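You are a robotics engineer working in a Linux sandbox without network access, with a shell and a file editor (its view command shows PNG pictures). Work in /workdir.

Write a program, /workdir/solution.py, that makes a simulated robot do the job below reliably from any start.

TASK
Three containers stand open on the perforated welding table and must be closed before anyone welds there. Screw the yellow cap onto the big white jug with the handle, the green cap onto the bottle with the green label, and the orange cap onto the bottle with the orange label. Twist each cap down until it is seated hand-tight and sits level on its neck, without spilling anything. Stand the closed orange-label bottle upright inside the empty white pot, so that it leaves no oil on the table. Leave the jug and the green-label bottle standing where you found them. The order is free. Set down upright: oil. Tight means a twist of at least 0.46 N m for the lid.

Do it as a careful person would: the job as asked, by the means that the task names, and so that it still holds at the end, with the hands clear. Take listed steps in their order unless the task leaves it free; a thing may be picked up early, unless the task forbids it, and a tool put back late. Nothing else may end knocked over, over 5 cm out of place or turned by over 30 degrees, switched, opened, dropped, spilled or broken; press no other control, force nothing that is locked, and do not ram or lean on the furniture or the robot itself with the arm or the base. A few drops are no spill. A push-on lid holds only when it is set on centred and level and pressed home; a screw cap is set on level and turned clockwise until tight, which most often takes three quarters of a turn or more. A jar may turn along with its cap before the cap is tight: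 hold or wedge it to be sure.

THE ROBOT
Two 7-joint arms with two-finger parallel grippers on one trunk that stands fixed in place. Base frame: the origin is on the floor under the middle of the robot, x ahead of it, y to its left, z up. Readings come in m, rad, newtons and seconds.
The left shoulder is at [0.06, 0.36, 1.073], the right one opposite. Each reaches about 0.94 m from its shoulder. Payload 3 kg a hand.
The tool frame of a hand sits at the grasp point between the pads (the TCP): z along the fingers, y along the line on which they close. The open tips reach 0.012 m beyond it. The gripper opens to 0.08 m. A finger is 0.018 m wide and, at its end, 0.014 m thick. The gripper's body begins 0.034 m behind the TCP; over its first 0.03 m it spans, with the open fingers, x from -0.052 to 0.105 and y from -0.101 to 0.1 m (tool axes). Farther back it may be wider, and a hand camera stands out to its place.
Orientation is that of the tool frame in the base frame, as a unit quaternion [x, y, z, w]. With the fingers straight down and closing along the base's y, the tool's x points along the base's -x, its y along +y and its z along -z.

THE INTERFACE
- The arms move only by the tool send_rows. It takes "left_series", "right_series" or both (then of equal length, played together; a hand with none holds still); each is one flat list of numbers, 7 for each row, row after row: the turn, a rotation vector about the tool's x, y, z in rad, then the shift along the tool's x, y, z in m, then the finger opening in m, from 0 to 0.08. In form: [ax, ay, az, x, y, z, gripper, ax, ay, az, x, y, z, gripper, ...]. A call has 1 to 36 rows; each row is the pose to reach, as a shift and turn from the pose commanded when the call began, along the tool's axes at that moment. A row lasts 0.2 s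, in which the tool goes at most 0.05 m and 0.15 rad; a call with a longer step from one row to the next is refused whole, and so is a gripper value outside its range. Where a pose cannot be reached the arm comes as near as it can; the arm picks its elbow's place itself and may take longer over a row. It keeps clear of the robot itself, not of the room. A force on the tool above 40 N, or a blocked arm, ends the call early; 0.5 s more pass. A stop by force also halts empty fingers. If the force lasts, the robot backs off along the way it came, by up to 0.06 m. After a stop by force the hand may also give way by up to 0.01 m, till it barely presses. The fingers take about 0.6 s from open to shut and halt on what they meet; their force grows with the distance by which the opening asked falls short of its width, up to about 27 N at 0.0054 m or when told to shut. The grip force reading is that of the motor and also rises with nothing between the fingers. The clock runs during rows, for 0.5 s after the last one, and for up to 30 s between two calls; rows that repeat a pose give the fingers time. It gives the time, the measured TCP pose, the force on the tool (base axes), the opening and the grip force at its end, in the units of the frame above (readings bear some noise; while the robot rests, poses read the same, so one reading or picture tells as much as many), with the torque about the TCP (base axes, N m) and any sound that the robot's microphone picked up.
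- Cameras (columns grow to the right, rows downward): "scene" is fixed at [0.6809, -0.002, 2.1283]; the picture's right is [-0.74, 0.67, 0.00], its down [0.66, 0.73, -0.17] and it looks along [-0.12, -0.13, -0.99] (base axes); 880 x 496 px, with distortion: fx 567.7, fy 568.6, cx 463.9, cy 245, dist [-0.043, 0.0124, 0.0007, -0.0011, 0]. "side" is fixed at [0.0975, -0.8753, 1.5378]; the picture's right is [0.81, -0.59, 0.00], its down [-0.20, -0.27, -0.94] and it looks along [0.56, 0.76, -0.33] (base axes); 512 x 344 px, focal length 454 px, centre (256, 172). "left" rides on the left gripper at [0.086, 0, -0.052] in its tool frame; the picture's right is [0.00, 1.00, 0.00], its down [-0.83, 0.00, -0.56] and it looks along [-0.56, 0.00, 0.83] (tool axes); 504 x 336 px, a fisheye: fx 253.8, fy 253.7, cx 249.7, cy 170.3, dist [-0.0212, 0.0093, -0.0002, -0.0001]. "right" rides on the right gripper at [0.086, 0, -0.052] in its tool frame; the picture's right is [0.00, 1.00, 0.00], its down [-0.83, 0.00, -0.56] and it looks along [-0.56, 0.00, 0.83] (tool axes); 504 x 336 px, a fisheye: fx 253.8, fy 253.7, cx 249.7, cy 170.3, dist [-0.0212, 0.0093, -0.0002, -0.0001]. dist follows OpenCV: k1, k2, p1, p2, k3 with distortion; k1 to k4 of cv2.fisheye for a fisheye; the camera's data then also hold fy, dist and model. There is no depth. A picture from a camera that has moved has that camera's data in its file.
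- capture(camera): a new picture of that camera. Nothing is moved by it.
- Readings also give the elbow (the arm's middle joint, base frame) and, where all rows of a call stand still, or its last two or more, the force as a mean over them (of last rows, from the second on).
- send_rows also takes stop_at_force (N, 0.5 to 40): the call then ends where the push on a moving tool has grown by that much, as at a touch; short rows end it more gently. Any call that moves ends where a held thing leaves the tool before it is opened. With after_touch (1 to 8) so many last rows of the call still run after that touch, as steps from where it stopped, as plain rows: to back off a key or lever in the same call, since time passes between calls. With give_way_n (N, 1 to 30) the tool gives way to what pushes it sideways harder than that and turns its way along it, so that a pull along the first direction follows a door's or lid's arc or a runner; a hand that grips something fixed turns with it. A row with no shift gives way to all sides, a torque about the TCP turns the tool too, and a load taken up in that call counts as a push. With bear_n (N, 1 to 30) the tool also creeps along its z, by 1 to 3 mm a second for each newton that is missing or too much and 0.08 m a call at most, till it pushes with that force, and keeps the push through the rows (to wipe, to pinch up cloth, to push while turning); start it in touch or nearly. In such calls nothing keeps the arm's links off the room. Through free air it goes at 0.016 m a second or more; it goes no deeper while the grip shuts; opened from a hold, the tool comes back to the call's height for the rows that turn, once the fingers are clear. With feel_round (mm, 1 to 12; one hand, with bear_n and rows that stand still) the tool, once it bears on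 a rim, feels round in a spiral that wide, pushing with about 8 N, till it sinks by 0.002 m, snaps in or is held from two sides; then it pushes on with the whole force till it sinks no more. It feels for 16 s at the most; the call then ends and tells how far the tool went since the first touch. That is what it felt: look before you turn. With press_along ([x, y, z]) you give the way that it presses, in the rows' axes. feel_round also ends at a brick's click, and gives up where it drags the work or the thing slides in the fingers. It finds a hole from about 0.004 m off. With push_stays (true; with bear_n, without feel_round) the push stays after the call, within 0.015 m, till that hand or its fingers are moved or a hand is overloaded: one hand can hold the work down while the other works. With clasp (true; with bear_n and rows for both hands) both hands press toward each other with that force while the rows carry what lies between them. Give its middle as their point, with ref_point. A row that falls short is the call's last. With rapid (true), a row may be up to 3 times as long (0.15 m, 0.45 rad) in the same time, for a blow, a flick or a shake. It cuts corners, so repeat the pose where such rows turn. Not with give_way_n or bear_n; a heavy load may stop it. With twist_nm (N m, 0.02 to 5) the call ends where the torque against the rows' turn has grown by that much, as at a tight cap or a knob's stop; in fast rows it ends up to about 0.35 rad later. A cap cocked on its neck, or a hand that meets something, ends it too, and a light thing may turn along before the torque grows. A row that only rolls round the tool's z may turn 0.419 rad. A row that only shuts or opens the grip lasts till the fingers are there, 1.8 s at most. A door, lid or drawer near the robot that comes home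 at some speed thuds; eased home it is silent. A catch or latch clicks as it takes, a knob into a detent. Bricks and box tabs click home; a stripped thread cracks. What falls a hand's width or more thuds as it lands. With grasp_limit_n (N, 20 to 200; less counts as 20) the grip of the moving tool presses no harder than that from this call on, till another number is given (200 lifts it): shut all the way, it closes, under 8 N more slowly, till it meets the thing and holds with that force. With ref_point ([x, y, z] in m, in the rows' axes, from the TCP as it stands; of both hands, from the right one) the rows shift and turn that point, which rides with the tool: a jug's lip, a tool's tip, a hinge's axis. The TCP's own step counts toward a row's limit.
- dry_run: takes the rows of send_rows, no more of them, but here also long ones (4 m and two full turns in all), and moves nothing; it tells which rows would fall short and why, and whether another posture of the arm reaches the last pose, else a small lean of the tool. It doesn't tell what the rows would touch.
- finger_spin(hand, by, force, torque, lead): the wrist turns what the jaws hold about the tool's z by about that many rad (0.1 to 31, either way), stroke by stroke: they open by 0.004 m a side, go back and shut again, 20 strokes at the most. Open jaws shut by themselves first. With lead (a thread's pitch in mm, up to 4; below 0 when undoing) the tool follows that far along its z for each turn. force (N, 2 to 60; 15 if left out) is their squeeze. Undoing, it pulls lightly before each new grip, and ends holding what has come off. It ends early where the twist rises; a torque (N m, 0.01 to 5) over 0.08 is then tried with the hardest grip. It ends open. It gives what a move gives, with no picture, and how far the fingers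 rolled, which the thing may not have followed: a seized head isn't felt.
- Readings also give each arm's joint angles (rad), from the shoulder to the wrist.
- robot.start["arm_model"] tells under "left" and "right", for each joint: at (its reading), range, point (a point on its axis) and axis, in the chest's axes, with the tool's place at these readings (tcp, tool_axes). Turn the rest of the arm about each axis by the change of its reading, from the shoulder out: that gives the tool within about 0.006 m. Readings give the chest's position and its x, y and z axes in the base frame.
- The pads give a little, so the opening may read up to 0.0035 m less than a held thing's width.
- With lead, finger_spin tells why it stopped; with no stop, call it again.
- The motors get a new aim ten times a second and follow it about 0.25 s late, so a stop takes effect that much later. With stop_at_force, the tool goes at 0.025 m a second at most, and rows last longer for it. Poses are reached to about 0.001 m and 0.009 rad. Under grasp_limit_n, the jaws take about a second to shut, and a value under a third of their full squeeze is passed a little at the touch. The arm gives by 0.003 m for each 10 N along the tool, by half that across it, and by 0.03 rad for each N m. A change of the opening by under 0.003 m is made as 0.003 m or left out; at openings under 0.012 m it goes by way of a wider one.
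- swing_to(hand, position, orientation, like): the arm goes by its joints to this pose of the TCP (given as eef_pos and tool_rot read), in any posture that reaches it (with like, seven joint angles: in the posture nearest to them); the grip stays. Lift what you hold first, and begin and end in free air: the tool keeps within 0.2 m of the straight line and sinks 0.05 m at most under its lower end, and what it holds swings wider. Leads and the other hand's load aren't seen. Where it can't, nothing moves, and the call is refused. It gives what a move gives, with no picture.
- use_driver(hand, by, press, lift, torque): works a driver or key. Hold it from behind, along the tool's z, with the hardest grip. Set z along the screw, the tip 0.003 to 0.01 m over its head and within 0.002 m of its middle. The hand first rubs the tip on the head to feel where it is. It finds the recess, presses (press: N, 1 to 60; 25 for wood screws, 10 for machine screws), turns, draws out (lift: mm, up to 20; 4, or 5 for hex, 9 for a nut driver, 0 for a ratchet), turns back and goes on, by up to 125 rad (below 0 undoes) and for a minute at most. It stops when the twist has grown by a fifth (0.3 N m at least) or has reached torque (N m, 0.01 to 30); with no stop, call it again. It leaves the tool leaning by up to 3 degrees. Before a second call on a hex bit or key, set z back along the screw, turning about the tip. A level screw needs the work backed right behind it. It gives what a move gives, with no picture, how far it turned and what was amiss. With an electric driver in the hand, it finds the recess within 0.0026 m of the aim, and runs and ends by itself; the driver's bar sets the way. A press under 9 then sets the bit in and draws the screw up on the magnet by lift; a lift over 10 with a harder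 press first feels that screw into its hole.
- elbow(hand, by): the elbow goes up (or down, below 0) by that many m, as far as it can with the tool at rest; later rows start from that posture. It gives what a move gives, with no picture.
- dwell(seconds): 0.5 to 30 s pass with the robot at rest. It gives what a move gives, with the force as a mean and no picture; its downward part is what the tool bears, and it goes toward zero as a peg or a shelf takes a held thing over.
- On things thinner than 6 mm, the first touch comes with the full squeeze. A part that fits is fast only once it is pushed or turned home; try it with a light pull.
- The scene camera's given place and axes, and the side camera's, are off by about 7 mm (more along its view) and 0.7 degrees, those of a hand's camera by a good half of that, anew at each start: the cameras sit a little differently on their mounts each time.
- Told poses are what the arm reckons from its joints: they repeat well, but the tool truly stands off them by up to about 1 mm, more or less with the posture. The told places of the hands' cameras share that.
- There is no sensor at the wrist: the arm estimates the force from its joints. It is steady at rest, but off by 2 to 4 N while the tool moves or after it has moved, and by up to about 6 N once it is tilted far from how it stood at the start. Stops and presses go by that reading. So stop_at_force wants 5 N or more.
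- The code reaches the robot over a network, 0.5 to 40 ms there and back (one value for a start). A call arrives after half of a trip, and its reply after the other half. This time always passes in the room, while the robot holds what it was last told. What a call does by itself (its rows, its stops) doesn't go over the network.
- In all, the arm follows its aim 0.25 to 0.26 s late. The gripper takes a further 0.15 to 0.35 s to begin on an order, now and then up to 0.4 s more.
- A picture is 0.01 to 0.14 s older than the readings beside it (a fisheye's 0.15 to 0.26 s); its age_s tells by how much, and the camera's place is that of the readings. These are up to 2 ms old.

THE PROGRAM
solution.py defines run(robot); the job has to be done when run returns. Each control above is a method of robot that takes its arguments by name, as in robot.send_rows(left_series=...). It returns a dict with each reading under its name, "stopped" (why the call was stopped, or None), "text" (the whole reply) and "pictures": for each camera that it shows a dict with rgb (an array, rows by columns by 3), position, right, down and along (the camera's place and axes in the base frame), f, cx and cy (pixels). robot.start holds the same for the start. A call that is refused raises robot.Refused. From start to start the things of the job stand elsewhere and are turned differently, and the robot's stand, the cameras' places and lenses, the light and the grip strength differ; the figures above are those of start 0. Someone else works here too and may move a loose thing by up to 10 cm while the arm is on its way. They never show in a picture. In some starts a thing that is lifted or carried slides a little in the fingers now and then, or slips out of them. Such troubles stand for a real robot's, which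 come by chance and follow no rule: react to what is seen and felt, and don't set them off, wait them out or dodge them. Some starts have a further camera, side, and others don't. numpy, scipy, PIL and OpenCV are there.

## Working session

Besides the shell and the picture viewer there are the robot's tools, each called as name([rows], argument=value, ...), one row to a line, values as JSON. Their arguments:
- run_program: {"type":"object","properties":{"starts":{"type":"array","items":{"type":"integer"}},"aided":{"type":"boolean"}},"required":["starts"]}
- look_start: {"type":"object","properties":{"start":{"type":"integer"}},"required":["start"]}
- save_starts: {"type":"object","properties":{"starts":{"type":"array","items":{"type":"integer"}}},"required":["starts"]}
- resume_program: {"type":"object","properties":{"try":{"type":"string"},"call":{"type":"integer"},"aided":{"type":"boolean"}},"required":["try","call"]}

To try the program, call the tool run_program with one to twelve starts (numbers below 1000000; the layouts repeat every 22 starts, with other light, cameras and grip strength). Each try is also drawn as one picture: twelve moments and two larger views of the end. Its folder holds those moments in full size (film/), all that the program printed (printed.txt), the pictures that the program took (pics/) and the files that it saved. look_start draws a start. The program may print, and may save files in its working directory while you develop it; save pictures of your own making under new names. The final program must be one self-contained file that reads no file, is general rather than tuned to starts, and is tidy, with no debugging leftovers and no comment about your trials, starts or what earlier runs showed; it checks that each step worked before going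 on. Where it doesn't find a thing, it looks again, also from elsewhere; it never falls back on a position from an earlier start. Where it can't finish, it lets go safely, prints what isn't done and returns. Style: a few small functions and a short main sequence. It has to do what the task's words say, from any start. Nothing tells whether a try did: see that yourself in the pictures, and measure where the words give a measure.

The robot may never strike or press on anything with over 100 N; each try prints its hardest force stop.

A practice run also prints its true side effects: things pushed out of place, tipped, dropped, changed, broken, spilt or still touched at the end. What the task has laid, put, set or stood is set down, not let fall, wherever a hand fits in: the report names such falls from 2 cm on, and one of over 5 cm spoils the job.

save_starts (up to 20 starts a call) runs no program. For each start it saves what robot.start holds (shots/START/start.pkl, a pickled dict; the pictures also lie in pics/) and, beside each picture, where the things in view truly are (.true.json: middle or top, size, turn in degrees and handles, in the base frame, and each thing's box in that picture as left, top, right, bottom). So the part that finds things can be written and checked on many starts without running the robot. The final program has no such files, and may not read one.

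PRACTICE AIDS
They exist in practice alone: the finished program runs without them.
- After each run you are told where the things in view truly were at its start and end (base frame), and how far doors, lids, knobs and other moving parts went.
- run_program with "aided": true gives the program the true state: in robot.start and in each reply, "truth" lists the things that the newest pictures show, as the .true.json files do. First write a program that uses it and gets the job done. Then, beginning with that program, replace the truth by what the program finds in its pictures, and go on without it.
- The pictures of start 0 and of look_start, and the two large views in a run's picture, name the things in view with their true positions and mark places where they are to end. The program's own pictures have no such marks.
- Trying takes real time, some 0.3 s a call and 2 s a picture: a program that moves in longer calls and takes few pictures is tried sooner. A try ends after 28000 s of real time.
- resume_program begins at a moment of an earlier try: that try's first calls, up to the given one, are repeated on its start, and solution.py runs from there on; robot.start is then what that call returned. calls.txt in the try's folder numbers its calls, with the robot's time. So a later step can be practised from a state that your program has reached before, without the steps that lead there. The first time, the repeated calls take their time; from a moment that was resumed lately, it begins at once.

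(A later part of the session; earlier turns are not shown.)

```bash
cd /workdir/dev; wc -l p1.py p2.py p3.py; cat p1.py
```

```text
  395 p1.py
  247 p2.py
  381 p3.py
 1023 total
"""Screws the caps onto the jug and the two bottles, and stands the oil bottle in the pot."""
from contextlib import suppress
from dataclasses import dataclass, replace
from itertools import product

import cv2
import numpy as np
from scipy.interpolate import interp1d
from scipy.optimize import least_squares
from scipy.spatial import Delaunay
from scipy.spatial.transform import Rotation

TABLE = 0.94          # height of the table top
TRAVEL = 1.29         # height at which the hands cross the table
HOVER = 0.06          # a hand pauses and looks this far above its goal
CLEAR = 0.027         # the fingers are clear of a thing this far above their grip
MARGIN = 0.006        # least planned gap between the robot and a thing
STROKE = 2.6          # turn of the wrist between two grips on a cap
REST = [0, -0.7, 0, 1.85, 0, 1.85, 0]
UP = np.array([0, 0, 1.0, 0, 0])


class Setback(Exception):
    """A step did not go as it should."""


@dataclass(eq=False)
class Thing:
    """Something that stands upright. Heights count from its base."""
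    name: str
    colour: str
    height: float
    shape: list               # its layers: radius, top and, if it is a box, half the flat length and width
    rings: list               # radius and height of the circles that the cameras measure
    grip: float = None        # height at which the fingers take it from above
    cap: 'Thing' = None
    collar: list = ()         # the ring in the cap's colour under a bottle's neck
    capped: bool = False
    tight: bool = False
    place: np.ndarray = None  # middle of its base
    yaw: float = 0
    was_at: np.ndarray = None  # where it stood when the robot first took it
    was_yaw: float = 0         # how it was turned before the robot twisted its cap

    @property
    def radius(self):
        radius, _, *flats = self.shape[0]
        return radius + np.linalg.norm(flats)

    @property
    def seat(self):
        """Height of the base of its cap, once that is on."""
        return self.height - self.cap.height + (0.0034 if self.tight else 0.0064)

    @property
    def top(self):
        """The rings of its mouth, or of the cap on it."""
        return np.array([*self.collar, *np.add(self.cap.rings, [0, self.seat])] if self.capped else self.rings)

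    @property
    def coloured(self):
        """Whether its top is a cap, rather than a bare rim."""
        return len(self.top) > 1

    @property
    def width(self):
        """Its width where the fingers take it."""
        return 2 * self.top[:, 0].max()


def bottle(colour, radius, height):
    cap = Thing(f'{colour} cap', colour, 0.016, [(0.019, 0.016)],
                [(0.01885, 0.0006), (0.01895, 0.0144), (0.0181, 0.0162)], 0.0155)
    return Thing(f'{colour}-label bottle', colour, height,
                 [(radius, height - 0.053), (radius - 0.007, height - 0.033), (0.02, height + 0.006)],
                 [(0.0146, height)], height - 0.004, cap, [(0.018, height - 0.0185)])


def job_things():
    cap = Thing('yellow cap', 'yellow', 0.022, [(0.024, 0.022)],
                [(0.0237, 0.0003), (0.02345, 0.0187), (0.0228, 0.0211)], 0.019)
    jug = Thing('jug', 'yellow', 0.268, [(0.015, 0.228, 0.07, 0.044), (0.05, 0.245), (0.024, 0.274)],
                [(0.0208, 0.2558)], 0.267, cap)
    pot = Thing('pot', None, 0.07, [(0.058, 0.07)], [(0.057, 0.07)])
    return jug, bottle('orange', 0.036, 0.178), bottle('green', 0.04, 0.198), pot


# ---------------------------------------------------------------- arms
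# A pose is (x, y, z, yaw, pitch): the jaws close horizontally, and the fingers point down,
# tilted by pitch toward the heading yaw.

def attitude(pose):
    return Rotation.from_euler('ZY', np.stack([pose[..., 3], np.pi - pose[..., 4]], -1))


def box(*spans):
    """Points that fill a box."""
    return list(product(*(np.linspace(a, b, int((b - a) / 0.03) + 2) for a, b in spans)))


FINGERS = np.array(box((-0.009, 0.009), (-0.045, 0.045), (-0.01, 0.012))
                   + box((-0.011, 0.011), (-0.06, 0.06), (-0.034, -0.012)))
PALM = np.array(box((-0.028, 0.028), (-0.104, 0.104), (-0.12, -0.036))
                + box((-0.052, 0.112), (-0.016, 0.016), (-0.082, -0.05)))
LINK_RADII = np.array([0.07] * 4 + [0.065] * 7 + [0.06] * 3 + [0.05] * 4)


class Arm:
    def __init__(self, robot, side):
        self.robot, self.side, self.reading = robot, side, robot.start
        self.sign = 1 if side == 'left' else -1
        self.model = {key: np.array(value) for key, value in robot.start['arm_model'][side].items()}
        for key in 'point', 'tcp':
            self.model[key] += robot.start['chest position']
        self.home = np.array([0.36, 0.33 * self.sign, 1.4, -0.35 * self.sign, 0.12])
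        self.pose = np.zeros(5)
        self.opening = 0.08
        self.trail = []           # the poses passed since home, to go back by
        self.taken_at = None      # the pose in which the thing that it carries was taken
        self.note(robot.start, 0)

    def read(self, name):
        return np.array(self.reading[f'{self.side}_{name}'])

    def note(self, reading, near):
        """Keeps a reading and the pose that it tells, with the yaw counted near a given one."""
        self.reading = reading
        _, across, along = Rotation.from_quat(self.read('tool_rot')).as_matrix().T
        yaw = near + (np.arctan2(-across[0], across[1]) - near + np.pi) % (2 * np.pi) - np.pi
        pitch = np.arctan2(along @ [np.cos(yaw), np.sin(yaw), 0], -along[2])
        self.pose = np.array([*self.read('eef_pos'), yaw, pitch])

    def settle(self):
        self.note(self.robot.dwell(seconds=0.5), self.pose[3])

    def series(self, rows):
        return {f'{self.side}_series': np.c_[rows, np.full(len(rows), self.opening)].ravel().tolist()}

    def rows_to(self, poses):
        """The turns and shifts, along the tool's axes, that lead to the poses."""
        back = Rotation.from_quat(self.read('tool_rot')).inv()
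        return np.c_[(back * attitude(poses)).as_rotvec(), back.apply(poses[:, :3] - self.pose[:3])]

    def can_follow(self, path):
        poses = np.linspace(path[:-1], path[1:], 4, axis=1)[:, 1:].reshape(-1, 5)
        return 'fall short' not in self.robot.dry_run(**self.series(self.rows_to(poses)))['text']

    def send(self, rows, near=None, **options):
        """Plays rows; tells why they stopped, if they did."""
        self.note(self.robot.send_rows(**self.series(rows), **options), self.pose[3] if near is None else near)
        return self.reading['stopped']

    def glide(self, goal, pace=0.04, **options):
        """Goes straight to a pose; tells why it stopped, if it did."""
        way = goal - self.pose
        count = int(max(np.linalg.norm(way[:3]) / pace, np.linalg.norm(way[3:]) / 0.13)) + 1
        for poses in np.array_split(np.linspace(self.pose, goal, count + 1)[1:], count // 20 + 1):
            if self.send(self.rows_to(poses), poses[-1, 3], **options):
                return self.reading['stopped']
        return None

    def move(self, *poses, **options):
        """Goes through poses in free air."""
        for pose in poses:
            stop = self.glide(pose, **options)
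            if stop or np.linalg.norm((pose - self.pose)[:3]) > 0.008:
                raise Setback(f'the {self.side} arm did not get through: {stop}')
            self.trail.append(pose)

    def lower(self, pose):
        """Lowers what the hand holds till it bears; tells how far above the pose that was."""
        self.settle()
        self.glide(pose - 0.005 * UP, pace=0.003, stop_at_force=6)
        return self.pose[2] - pose[2]

    def grip(self, opening):
        """Opens or shuts the fingers; tells how far apart they end."""
        self.opening = min(opening, 0.08)
        self.send(np.zeros((1, 6)))
        return self.read('gripper_width')

    def take(self, width):
        """Shuts the fingers on something that wide."""
        if abs(self.grip(0) - width) > 0.005:
            raise Setback(f'the {self.side} hand did not get a proper grip')

    def let_go(self):
        if not self.opening:
            self.grip(self.read('gripper_width') + 0.016)
        self.taken_at = None

    def holds(self):
        return not self.opening and self.read('gripper_width') > 0.01

    def withdraw(self):
        """Goes home the way it came, and on that way puts back what it still carries."""
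        self.settle()
        if self.taken_at is not None and not self.holds():
            self.taken_at, self.trail = None, list(self.approach(self.pose[None])[0])
        while self.taken_at is not None and self.trail[-1] is not self.taken_at:
            self.glide(self.trail.pop())
        if self.taken_at is not None:
            self.lower(self.trail.pop())
        self.let_go()
        while self.trail:
            self.glide(self.trail.pop())
        self.opening = 0.08
        self.go_home()

    def go_home(self):
        self.move(self.home)
        self.trail = []
        if abs(self.read('joint angles')[2]) > 0.3:
            with suppress(self.robot.Refused):
                self.note(self.robot.swing_to(hand=self.side, position=self.home[:3].tolist(), like=REST,
                                              orientation=attitude(self.home).as_quat().tolist()), self.home[3])

    def forward(self, q):
        """Tool position and axes, joint points and joint axes for a batch of postures."""
        model, turn, shift, points, axes = self.model, np.eye(3)[None], np.zeros((len(q), 3)), [], []
        for angle, point, axis in zip((q - model['at']).T, model['point'], model['axis']):
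            points.append(turn @ point + shift)
            turn = turn @ Rotation.from_rotvec(angle[:, None] * axis).as_matrix()
            axes.append(turn @ axis)
            shift = points[-1] - turn @ point
        return turn @ model['tcp'] + shift, turn @ model['tool_axes'].T, np.stack(points, 1), np.stack(axes, 1)

    def solve(self, poses, q):
        """The postures near q that reach the poses, well within the joints' ranges, and their misses."""
        low, high = self.model['range'].T + [[0.15, 0.15, 0.15, 0.65, 0.15, 0.15, 0.15], [-0.15] * 7]
        for _ in range(4):
            tcp, tool, points, axes = self.forward(q)
            twist = (attitude(poses) * Rotation.from_matrix(tool).inv()).as_rotvec()
            miss = np.hstack([poses[:, :3] - tcp, 0.3 * twist])
            rates = np.concatenate([np.cross(axes, tcp[:, None] - points), 0.3 * axes], 2)
            step = rates @ np.linalg.solve(rates.transpose(0, 2, 1) @ rates + 1e-4 * np.eye(6), miss[..., None])
            q = np.clip(q + np.clip(step[..., 0], -0.5, 0.5), low, high)
        return q, np.linalg.norm(miss, axis=1)

    def body(self, q):
        """Points of the fingers and of the palm, and the middles of spheres along the links."""
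        tcp, tool, points, axes = self.forward(q)
        shoulder, elbow, wrist, across = points[:, 1], points[:, 3], points[:, 5], axes[:, 5]
        links = ([shoulder + t * (elbow - shoulder) for t in np.linspace(0, 1, 4)]
                 + [elbow + t * (wrist - elbow) for t in np.linspace(0.1, 0.85, 7)]
                 + [wrist + t * across for t in (-0.06, 0, 0.06)]
                 + [tcp - t * tool[..., 2] for t in (0.15, 0.18, 0.21, 0.24)])
        fingers, palm = (tcp[:, None] + part @ tool.transpose(0, 2, 1) for part in (FINGERS, PALM))
        return fingers, palm, np.stack(links, 1)

    def within_reach(self, poses):
        """The poses, drawn toward the shoulder as far as the arm's length demands."""
        wrist = poses[:, :3] - 0.207 * attitude(poses).as_matrix()[..., 2] - self.model['point'][0]
        span = np.linalg.norm(wrist[:, :2], axis=1, keepdims=True)
        excess = np.maximum(span - 0.08 - np.sqrt(0.7 ** 2 - wrist[:, 2:] ** 2), 0)
        return poses - np.pad(wrist[:, :2] * excess / span, ((0, 0), (0, 3)))

    def approach(self, poses, hover=HOVER):
        """The waypoints down to the poses: at travelling height, hovering, there."""
        above = poses + hover * UP
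        gate = above + np.maximum(TRAVEL - above[:, 2:3], 0) * UP
        return [self.within_reach(gate), self.within_reach(above), poses]


# ---------------------------------------------------------------- planning

def gap(points, things, radii=0):
    """Least distance from each set of points to the things."""
    least = np.ones(points.shape[:-1])
    for thing in things:
        x, y, z = np.moveaxis((points - thing.place) @ Rotation.from_euler('z', thing.yaw).as_matrix(), -1, 0)
        for radius, top, *flats in thing.shape:
            length, width = flats or (0, 0)
            out = np.sqrt(np.maximum(abs(x) - length, 0) ** 2 + np.maximum(abs(y) - width, 0) ** 2)
            least = np.minimum(least, np.sqrt(np.maximum(out - radius, 0) ** 2 + np.maximum(z - top, 0) ** 2))
    return (least - radii).min(-1)


@dataclass
class Plan:
    arm: Arm
    path: np.ndarray
    posture: np.ndarray
    merit: float


def best_plan(arm, waypoints, things, cost=0, beside=None):
    """Of several ways from home, the one with the most room for its cost; None if none is free."""
    paths = np.stack([np.tile(arm.home, (len(waypoints[0]), 1)), *waypoints], 1)
    q = np.tile(arm.solve(arm.home[None], np.array([REST], float))[0], (len(paths), 1))
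    room, cost = np.full(len(paths), 0.03), cost + np.zeros(len(paths))
    for leg, t in product(range(len(waypoints)), np.linspace(0, 1, 6)[1:]):
        q, miss = arm.solve(paths[:, leg] * (1 - t) + paths[:, leg + 1] * t, q)
        fingers, palm, links = arm.body(q)
        room = np.min([room, gap(np.hstack([fingers, palm]), things), palm[..., 2].min(1) - TABLE,
                       gap(links, things, LINK_RADII), (links[..., 2] - LINK_RADII).min(1) - TABLE], 0)
        if beside:
            apart = np.linalg.norm(links[:, :, None] - beside.arm.body(beside.posture[None])[2], axis=-1)
            room = np.minimum(room, (apart - LINK_RADII - LINK_RADII[:, None]).min((1, 2)) - 0.02)
        free = (miss < 0.001) & (room > MARGIN)
        paths, q, room, cost = paths[free], q[free], room[free], cost[free]
        if not free.any():
            return None
    merit = room - cost - 0.002 * np.square(q - REST).sum(1)
    return next((Plan(arm, paths[best, 1:], q[best], merit[best])
                 for best in np.argsort(-merit) if arm.can_follow(paths[best])), None)


def best_of(plans):
    return max(filter(None, plans), key=lambda plan: plan.merit, default=None)


def poses_at(point, yaws, pitches):
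    return np.array([[*point, yaw, pitch] for yaw, pitch in product(np.radians(yaws), np.radians(pitches))])


def route(thing, goal, lift, things):
    """Three places through which a thing passes the others, as low and as straight as may be."""
    turn = np.linspace(0, 2 * np.pi, 12)
    base = thing.radius * np.stack([np.cos(turn), np.sin(turn), 0 * turn], 1)
    ends = np.array([thing.place, goal])
    vias = sorted(ends.mean(0) + box((-0.18, 0.18), (-0.12, 0.12), (0, 0)),
                  key=lambda via: np.linalg.norm(ends - via, axis=1).sum() + 0.1 * np.linalg.norm(ends.mean(0) - via))
    for extra, room in product((0, 0.15) if lift > 0.01 else (0,), (0.03, 0.015)):
        for via in vias:
            places = np.array([ends[0], via, ends[1]])
            places[:, 2] = ends[:, 2].max() + lift + extra
            if gap(np.linspace(places[:2], places[1:], 20).reshape(-1, 1, 3) + base, things).min() > room:
                return places
    return None


def plan_carry(arms, thing, goal, lift, things):
    """Plans to take a thing from above, shift it without turning it, and let go.

    A closed bottle is taken with a leaning hand: pads that are in line with its cap may cling to it.
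    A cap may rise aslant, and it pauses where it does not hide its goal from the hand's camera."""
    places = route(thing, goal, lift, things)
    if places is None:
        return None
    pitches = (-26, -18, 18, 26, 36) if thing.capped else (-24, -12, 0, 12, 24, 36)
    take = poses_at(thing.place + [0, 0, thing.grip], range(-180, 181, 10), pitches)
    up, via, over, put = (take + [*(place - thing.place), 0, 0] for place in (*places, goal))
    if not thing.cap:
        over[:, :2] -= HOVER * attitude(over).as_matrix()[:, :2, 2] * (over[:, 4:] < 0)
    plans = []
    for arm in arms:
        rise = [up, via] if thing.cap else map(arm.within_reach, (up, via))
        way = [*arm.approach(take), *rise, over, *arm.approach(put + CLEAR * UP, 0.035)[::-1]]
        plans.append(best_plan(arm, way, things, 0.04 * np.abs(take[:, 4])))
    return best_of(plans)


def plan_put(arm, cap, things, floor):
    """Plans to lay a cap down on a free spot between the arms."""
    for spot in free_spots(np.array([0.5, -0.05, TABLE]), cap.radius, things, floor):
        plan = best_plan(arm, arm.approach(poses_at(spot + [0, 0, cap.grip], range(-90, 91, 15), [0])), things)
        if plan:
            return plan
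    return None


def plan_hold(arm, bottle, place, things):
    """Plans to come down round a bottle with level fingers, the camera over the hand."""
    poses = poses_at(place + [0, 0, bottle.height - 0.1], range(-315, 316, 15), [-90])
    poses[:, :3] -= 0.007 * attitude(poses).as_matrix()[..., 2]
    gate, hover, _ = arm.approach(poses, 0.17)
    return best_plan(arm, [gate + [0, 0, 0, 0, 0.8], hover, poses], things)


def plan_twist(arm, vessel, place, things, beside=None):
    """Plans to take the cap on a vessel from straight above and turn it by a stroke."""
    poses = poses_at(place + [0, 0, vessel.height + 0.005], range(-90, 181, 15), [0])
    return best_plan(arm, [*arm.approach(poses), poses - [0, 0, 0, STROKE, 0]], things, beside=beside)


def plan_closing(arms, vessel, place, things):
    """The plans of the hand that turns the cap and, for a bottle, of the hand that holds it."""
    pairs = []
    for turner, holder in arms, arms[::-1]:
        twist, hold = plan_twist(turner, vessel, place, things), None
        if twist and vessel.collar:
            hold = plan_hold(holder, vessel, place, things)
            twist = hold and plan_twist(turner, vessel, place, things, hold)
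        if twist:
            pairs.append((twist, hold))
    return max(pairs, key=lambda pair: sum(plan.merit for plan in pair if plan), default=None)


def free_spots(near, radius, things, floor):
    """Places with room for a thing, ever farther from a given one; floor tells where the table is bare."""
    for far, angle in product(np.arange(0.03, 0.22, 0.03), np.radians(range(0, 360, 20))):
        spot = near + [far * np.cos(angle), far * np.sin(angle), 0]
        if floor and floor.find_simplex(spot[:2]) >= 0 and gap(spot[None], things, radius) > 0.03:
            yield spot
```

```bash
cd /workdir/dev; cat p3.py
```

```text
# ---------------------------------------------------------------- the bench

FIELD = np.array([0.6, -0.07, TABLE]), (0.3, 0.66)    # middle and reach of the table within the arms' range
LEAST_COLOUR, LEAST_RIM = 0.45, 0.22                  # scores from which a cap, or a bare rim, counts as seen
# Two rounds of poses from which the left hand's camera looks over the table; the right hand mirrors them.
LOOKOUTS = np.array([[[0.54, 0.44, 1.39, -1.4, -0.3], [0.58, 0.26, 1.36, -0.2, -0.1], [0.56, 0.02, 1.33, 1.2, -0.45]],
                     [[0.58, 0.5, 1.33, -0.6, -0.2], [0.58, 0.14, 1.33, -0.6, -0.1], [0.48, 0.16, 1.36, 0.3, -0.3]]])


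class Bench:
    """The robot, and what it knows of the things on the table."""

    def __init__(self, robot):
        self.robot, self.arms = robot, [Arm(robot, 'left'), Arm(robot, 'right')]
        self.jug, self.oil, self.coolant, self.pot = job_things()
        self.vessels = [self.jug, self.oil, self.coolant]
        self.mounts = {camera: np.zeros(6) for camera in ('scene', 'left', 'right')}
        self.sightings, self.floor = [], None

    def things(self):
        return [*(vessel.cap for vessel in self.vessels if not vessel.capped), self.pot, *self.vessels[::-1]]

    def others(self, *some):
        return [thing for thing in self.things() if thing not in some and thing.place is not None]

    def look(self, arm=None):
        camera = arm.side if arm else 'scene'
        if arm:
            arm.settle()
        return View(self.robot.capture(camera=camera)['pictures'][camera], self.mounts[camera])

    def tour(self, lookouts):
        views = [self.look()]
        for arm in self.arms:
            views.append(self.look(arm))
            for pose in lookouts * [1, arm.sign, 1, arm.sign, 1]:
                arm.move(pose)
                views.append(self.look(arm))
            arm.go_home()
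        return views

    def find(self, thing, views):
        """Looks for a thing all over the table, and notes where at least two views show it."""
        place, score = search(views, thing, *FIELD, 0.003)
        spot, middle, seen = object(), [0, 0, thing.top[:, 1].mean()], []
        for view in views:
            if view.shows(place + middle):
                fit = locate(view, thing, place, 0.01 if view.mount.any() else 0.03)
                if fit.share > 0.5:
                    seen.append(sighting(view, spot, fit.place + middle))
        LOG('find', thing, score=score, n=len(seen), place=place)
        thing.place = None
        if len(seen) > 1 and score > (LEAST_COLOUR if thing.coloured else LEAST_RIM):
            self.sightings += seen
            thing.place = np.array([*calibrate(self.sightings)[spot], TABLE])

    def survey(self):
        """Finds every thing anew; if one is missing, it looks from other places too."""
        views = []
        for lookouts in LOOKOUTS:
            views += self.tour(lookouts)
            for vessel in self.vessels:
                on = search(views, replace(vessel, capped=True), *FIELD, 0.003)[1]
                off = search(views, vessel.cap, *FIELD, 0.003)[1]
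                LOG('capped', vessel, on=on, off=off)
                vessel.capped = on > max(off, LEAST_COLOUR)
                vessel.tight &= vessel.capped
            for thing in self.things():
                self.find(thing, views)
            if self.others() == self.things():
                break
        if self.jug.place is not None:
            self.jug.yaw = box_yaw(views, self.jug)
        if self.floor is None and len(self.others()) > 2:
            self.floor = Delaunay([thing.place[:2] for thing in self.others()], qhull_options='QJ')
        LOG('survey', self)


def sight(view, thing):
    """Measures a thing from close by; tells how a pose must shift to follow it."""
    fit = locate(view, thing, thing.place, 0.02)
    LOG('sight', thing, fit=fit)
    shift, thing.place = fit.place - thing.place, fit.place
    if fit.share < 0.46 or np.linalg.norm(shift) > 0.013:
        raise Setback(f'the {thing.name} is not where it was')
    return np.r_[shift, 0, 0]


# ---------------------------------------------------------------- steps

NUDGES = 0.001 * np.array([[0, 0], [0, 0], [1, 0], [-1, 0], [0, 1], [0, -1], [2, 0], [-2, 0]])    # aims at a neck


def turn_over(bench, giver, cap):
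    """Passes a cap that was taken upside down to the other hand, which lays it down the right way up."""
    giver.move(*giver.trail[-2::-1], giver.home)
    taker = bench.arms[giver.sign > 0]
    plan = plan_put(taker, cap, bench.others(cap), bench.floor)
    if not plan:
        raise Setback(f'there is no room to turn the {cap.name} over')
    (gate, hover, put), quarter = plan.path, taker.sign * np.pi / 2
    facing = np.array([0.5, 0.0855 * taker.sign, 1.36, quarter, -np.pi / 2])
    roll, reach = np.linspace(0, [[0, 0, quarter, 0, 0, 0], [0, 0, 0, 0, 0, 0.07]], 6, axis=1)[:, 1:]
    giver.move(np.array([0.5, 0, 1.36, -quarter, giver.taken_at[4] - np.pi / 2]))
    taker.opening = cap.width + 0.02
    taker.move(facing)
    taker.send(roll)
    try:
        taker.send(reach, stop_at_force=12)
        taker.take(cap.width)
        giver.let_go()
        giver.trail, taker.taken_at = [], put
        taker.trail = [gate, hover, put, hover, gate, taker.home, facing]
    finally:
        taker.send(-reach)
        taker.send(-roll, facing[3])
    giver.withdraw()
    taker.withdraw()


def fetch(bench, thing, goal, lift):
    """Takes a thing from above and brings it over a goal. Gives the arm, and the poses there and away."""
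    plan = plan_carry(bench.arms, thing, goal, lift, bench.others(thing))
    if not plan:
        raise Setback(f'there is no free way to carry the {thing.name}')
    arm, (gate, hover, take, up, via, over, put, away, out) = plan.arm, plan.path
    LOG('fetch', thing, arm=arm.side, pose=np.degrees(take[3:]))
    arm.opening = thing.width + 0.02
    arm.move(gate, hover)
    view = bench.look(arm)
    shift = sight(view, thing)
    arm.move(take + shift + CLEAR * UP)
    arm.move(take + shift, stop_at_force=12)
    arm.take(thing.width)
    arm.taken_at = arm.trail[-1] = arm.pose
    if thing.was_at is None:
        thing.was_at = thing.place
    if not thing.cap and is_upturned(view, thing):
        turn_over(bench, arm, thing)
        raise Setback(f'the {thing.name} had to be turned over first')
    arm.move(up + shift, via, over)
    return arm, put - CLEAR * UP, [out, away]


def leave(arm, way_out):
    """Lets go of a thing that stands, and goes home."""
    if not arm.holds():
        raise Setback(f'something slipped out of the {arm.side} hand')
    arm.let_go()
    arm.trail = [*way_out, arm.pose + CLEAR * UP]
    arm.withdraw()


def carry(bench, bottle, goal, lift):
    """Carries a bottle upright, that high over the table, and sets it down at a goal."""
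    arm, put, way_out = fetch(bench, bottle, goal, lift)
    high = arm.lower(put)
    LOG('lowered', bottle, high=high)
    if high > 0.011:
        raise Setback(f'the {bottle.name} did not come down all the way')
    leave(arm, way_out)
    bottle.place = goal


def seating_pose(view, arm, cap, goal):
    """The pose that brings the cap level to a goal, however it has slid between the fingers."""
    turn, middle = attitude(arm.pose), [0, 0, cap.top[:, 1].mean()]
    carried = (turn * attitude(arm.taken_at).inv()).apply(cap.place + middle - arm.taken_at[:3])
    hinge = turn.apply([0, 1, 0])
    fit = trace(view, cap, arm.pose[:3] + carried - middle, hinge)
    LOG('inhand', cap, fit=fit, slide=fit.place - (arm.pose[:3] + carried - middle))
    if fit.share < 0.35:
        raise Setback(f'the {cap.name} sits badly in the fingers')
    offset = Rotation.from_rotvec(-fit.tilt * hinge).apply(arm.pose[:3] - fit.place - middle)
    return np.r_[goal + middle + offset, arm.pose[3], arm.pose[4] + fit.tilt]


def put_cap_on(bench, vessel):
    """Sets the cap on the neck; where it meets the rim, it is lifted and aimed anew."""
    seat = [0, 0, vessel.seat]
    arm, _, way_out = fetch(bench, vessel.cap, vessel.place + seat, HOVER)
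    over = arm.trail[-1]
    for nudge in NUDGES:
        view = bench.look(arm)
        sight(view, vessel)
        aside = Rotation.from_euler('z', arm.pose[3]).apply([*nudge, 0])
        pose = seating_pose(view, arm, vessel.cap, vessel.place + seat + aside)
        arm.move(pose + CLEAR * UP, pose + (vessel.height - vessel.seat + 0.004) * UP)
        LOG('pre', vessel.cap, miss=(arm.pose - pose)[:2] * 1000)
        high = arm.lower(pose)
        LOG('lowered', vessel.cap, high=high, miss=(arm.pose - pose)[:2], force=arm.read('contact_force'))
        if abs(high) < 0.003:
            leave(arm, way_out)
            vessel.capped = True
            return
        arm.move(pose + CLEAR * UP, over)
    raise Setback(f'the {vessel.cap.name} does not go onto the neck')


def hold_bottle(bench, plan, bottle, planned_place):
    """Takes a bottle round its body, so that it cannot turn along with its cap."""
    arm, (lookout, hover, pose) = plan.arm, plan.path
    arm.move(lookout)
    sight(bench.look(arm), bottle)
    shift = np.r_[bottle.place - planned_place, 0, 0]
    arm.move(hover + shift)
    arm.move(pose + shift + 0.125 * UP, pose + shift + 0.075 * UP, pace=0.02)
    arm.move(pose + shift, stop_at_force=15)
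    arm.take(2 * bottle.radius - 0.002)
    LOG('hold', bottle, arm=arm.side, width=arm.read('gripper_width'), force=arm.read('contact_force'))


def reach_cap(bench, plan, vessel):
    """Brings the open fingers round the cap on a vessel; gives that pose."""
    arm, (gate, hover, pose, _) = plan.arm, plan.path
    arm.opening = vessel.width + 0.016
    arm.move(gate, hover)
    sight(bench.look(arm), vessel)
    pose = np.r_[vessel.place + [0, 0, vessel.seat + vessel.cap.grip - 0.002], pose[3:]]
    arm.move(pose + CLEAR * UP)
    arm.move(pose, stop_at_force=12)
    return pose


def turn_a_step(arm, step, **options):
    """Turns the hand clockwise; tells the torque on it."""
    if arm.send([[0, 0, step, 0, 0, 0]], **options):
        raise Setback(f'the {arm.side} hand was stopped while it turned')
    return arm.read('wrist_torque')[2]


def is_tight(twists):
    """Whether the twist has risen well above what is asked, or the vessel slides along under it.

    Once it slides, only part of the twist is left by the time the hand has come to rest."""
    return np.mean(twists[-3:]) > 0.55 or np.mean(twists[-15:]) > 0.28


def screw_down(arm, pose, width, push):
    """Turns the cap, bearing down on it, in steps that get finer as it resists, and ends with a firm one.

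    Gives the hardest twist that was felt."""
    idle, twists = np.mean([turn_a_step(arm, 0.12) for _ in range(8)]), [0] * 15
    for _ in range(3):
        arm.glide(pose + 0.002 * UP)
        arm.glide(pose)
        arm.take(width)
        arm.send(np.zeros((12, 6)), bear_n=push)
        while pose[3] - arm.pose[3] < STROKE - 0.1 and not is_tight(twists):
            twists.append(turn_a_step(arm, 0.05 if max(twists[-2:]) > 0.2 else 0.12, bear_n=push) - idle)
        if is_tight(twists):
            turn_a_step(arm, 0.15, bear_n=push)
        LOG('stroke', arm, last=arm.read('wrist_torque')[2] - idle, idle=idle, twists=twists[15:], force=arm.read('contact_force'), grip=arm.read('grasp_force'), dz=arm.pose[2] - pose[2])
        arm.send([[0, 0, 0, 0, 0, -0.0004 * push]])
        arm.let_go()
        if is_tight(twists):
            return max(twists)
    raise Setback('the cap does not get tight')


def plan_at(bench, vessel, place):
    """The plans for closing a vessel at a place, if its cap can be brought there."""
    others, seat = bench.others(vessel, vessel.cap), place + [0, 0, vessel.seat]
    if vessel.capped or plan_carry(bench.arms, vessel.cap, seat, HOVER, [replace(vessel, place=place), *others]):
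        return plan_closing(bench.arms, vessel, place, others)
    return None


def make_ready(bench, vessel):
    """Gives the plans for closing a vessel; an open bottle that stands awkwardly is shifted first."""
    others, plans = bench.others(vessel), plan_at(bench, vessel, vessel.place)
    if plans:
        return plans
    if vessel.collar and not vessel.capped:
        for spot in free_spots(vessel.place, vessel.radius, others, bench.floor):
            plans = plan_at(bench, vessel, spot)
            if plans and plan_carry(bench.arms, vessel, spot, 0.012, others):
                carry(bench, vessel, spot, 0.012)
                return plans
    raise Setback(f'there is no free way to close the {vessel.name}')


def close(bench, vessel):
    """While its cap is turned, a bottle is held by the other hand, and the jug is pressed onto the table."""
    twist, hold = make_ready(bench, vessel)
    planned_place = vessel.place
    if not vessel.capped:
        vessel.was_yaw = vessel.yaw
        put_cap_on(bench, vessel)
    if hold:
        hold_bottle(bench, hold, vessel, planned_place)
    torque = screw_down(twist.arm, reach_cap(bench, twist, vessel), vessel.width, 8 if hold else 30)
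    vessel.tight = True
    print(f'The {vessel.name} is closed with {torque:.2f} N m.')
    for plan in filter(None, (twist, hold)):
        plan.arm.withdraw()


def turned_by(jug):
    """How far the jug has turned since its cap was put on."""
    return (jug.yaw - jug.was_yaw + np.pi / 2) % np.pi - np.pi / 2


def turn_back(bench, jug):
    """Undoes the turn that the jug made along with its cap."""
    plans = plan_closing(bench.arms, jug, jug.place, bench.others(jug))
    if not plans:
        raise Setback('the jug is out of reach')
    arm, pose = plans[0].arm, reach_cap(bench, plans[0], jug)
    arm.move(pose - [0, 0, 0, STROKE / 2, 0])
    arm.take(jug.width)
    arm.glide(arm.pose - [0, 0, 0, turned_by(jug), 0])
    arm.withdraw()


def shortcoming(bench, vessel):
    """What is still amiss with a vessel, if anything."""
    if vessel.place is None:
        return 'was not found'
    if not vessel.tight:
        return 'is not tightly closed'
    if vessel is bench.oil and (bench.pot.place is None or np.linalg.norm(vessel.place - bench.pot.place) > 0.025):
        return 'is not in the pot'
    if vessel is bench.coolant and vessel.was_at is not None and np.linalg.norm(vessel.place - vessel.was_at) > 0.015:
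        return 'is not back in its place'
    if vessel is bench.jug and abs(turned_by(vessel)) > 0.33:
        return 'is turned'
    return None


def require(*things):
    for thing in things:
        if thing.place is None:
            raise Setback(f'the {thing.name} was not found')


def work_on(bench, vessel):
    """Does what is left to do with a vessel."""
    require(vessel, vessel if vessel.capped else vessel.cap)
    if not vessel.tight:
        close(bench, vessel)
    if shortcoming(bench, vessel):
        if vessel is bench.jug:
            turn_back(bench, vessel)
        elif vessel is bench.coolant:
            carry(bench, vessel, vessel.was_at, 0.012)
        else:
            require(bench.pot)
            carry(bench, vessel, bench.pot.place + [0, 0, 0.004], 0.095)


def retreat(bench):
    """Takes both hands back, the upper one first; tells whether they got home."""
    for arm in sorted(bench.arms, key=lambda arm: -arm.pose[2]):
        with suppress(Setback, bench.robot.Refused):
            arm.withdraw()
    return all(np.linalg.norm(arm.pose - arm.home) < 0.05 for arm in bench.arms)


def run(robot):
    bench = Bench(robot)
    tries = dict.fromkeys(bench.vessels, 0)
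    for _ in range(16):
        if not retreat(bench):
            break
        try:
            bench.survey()
            pending = [vessel for vessel in bench.vessels if shortcoming(bench, vessel) and tries[vessel] < 5]
            if not pending:
                break
            vessel = min(pending, key=tries.get)
            tries[vessel] += 1
            work_on(bench, vessel)
        except (Setback, robot.Refused) as setback:
            print('Setback:', setback)
    retreat(bench)
    for vessel in bench.vessels:
        if shortcoming(bench, vessel):
            print(f'Not done: the {vessel.name} {shortcoming(bench, vessel)}.')
```

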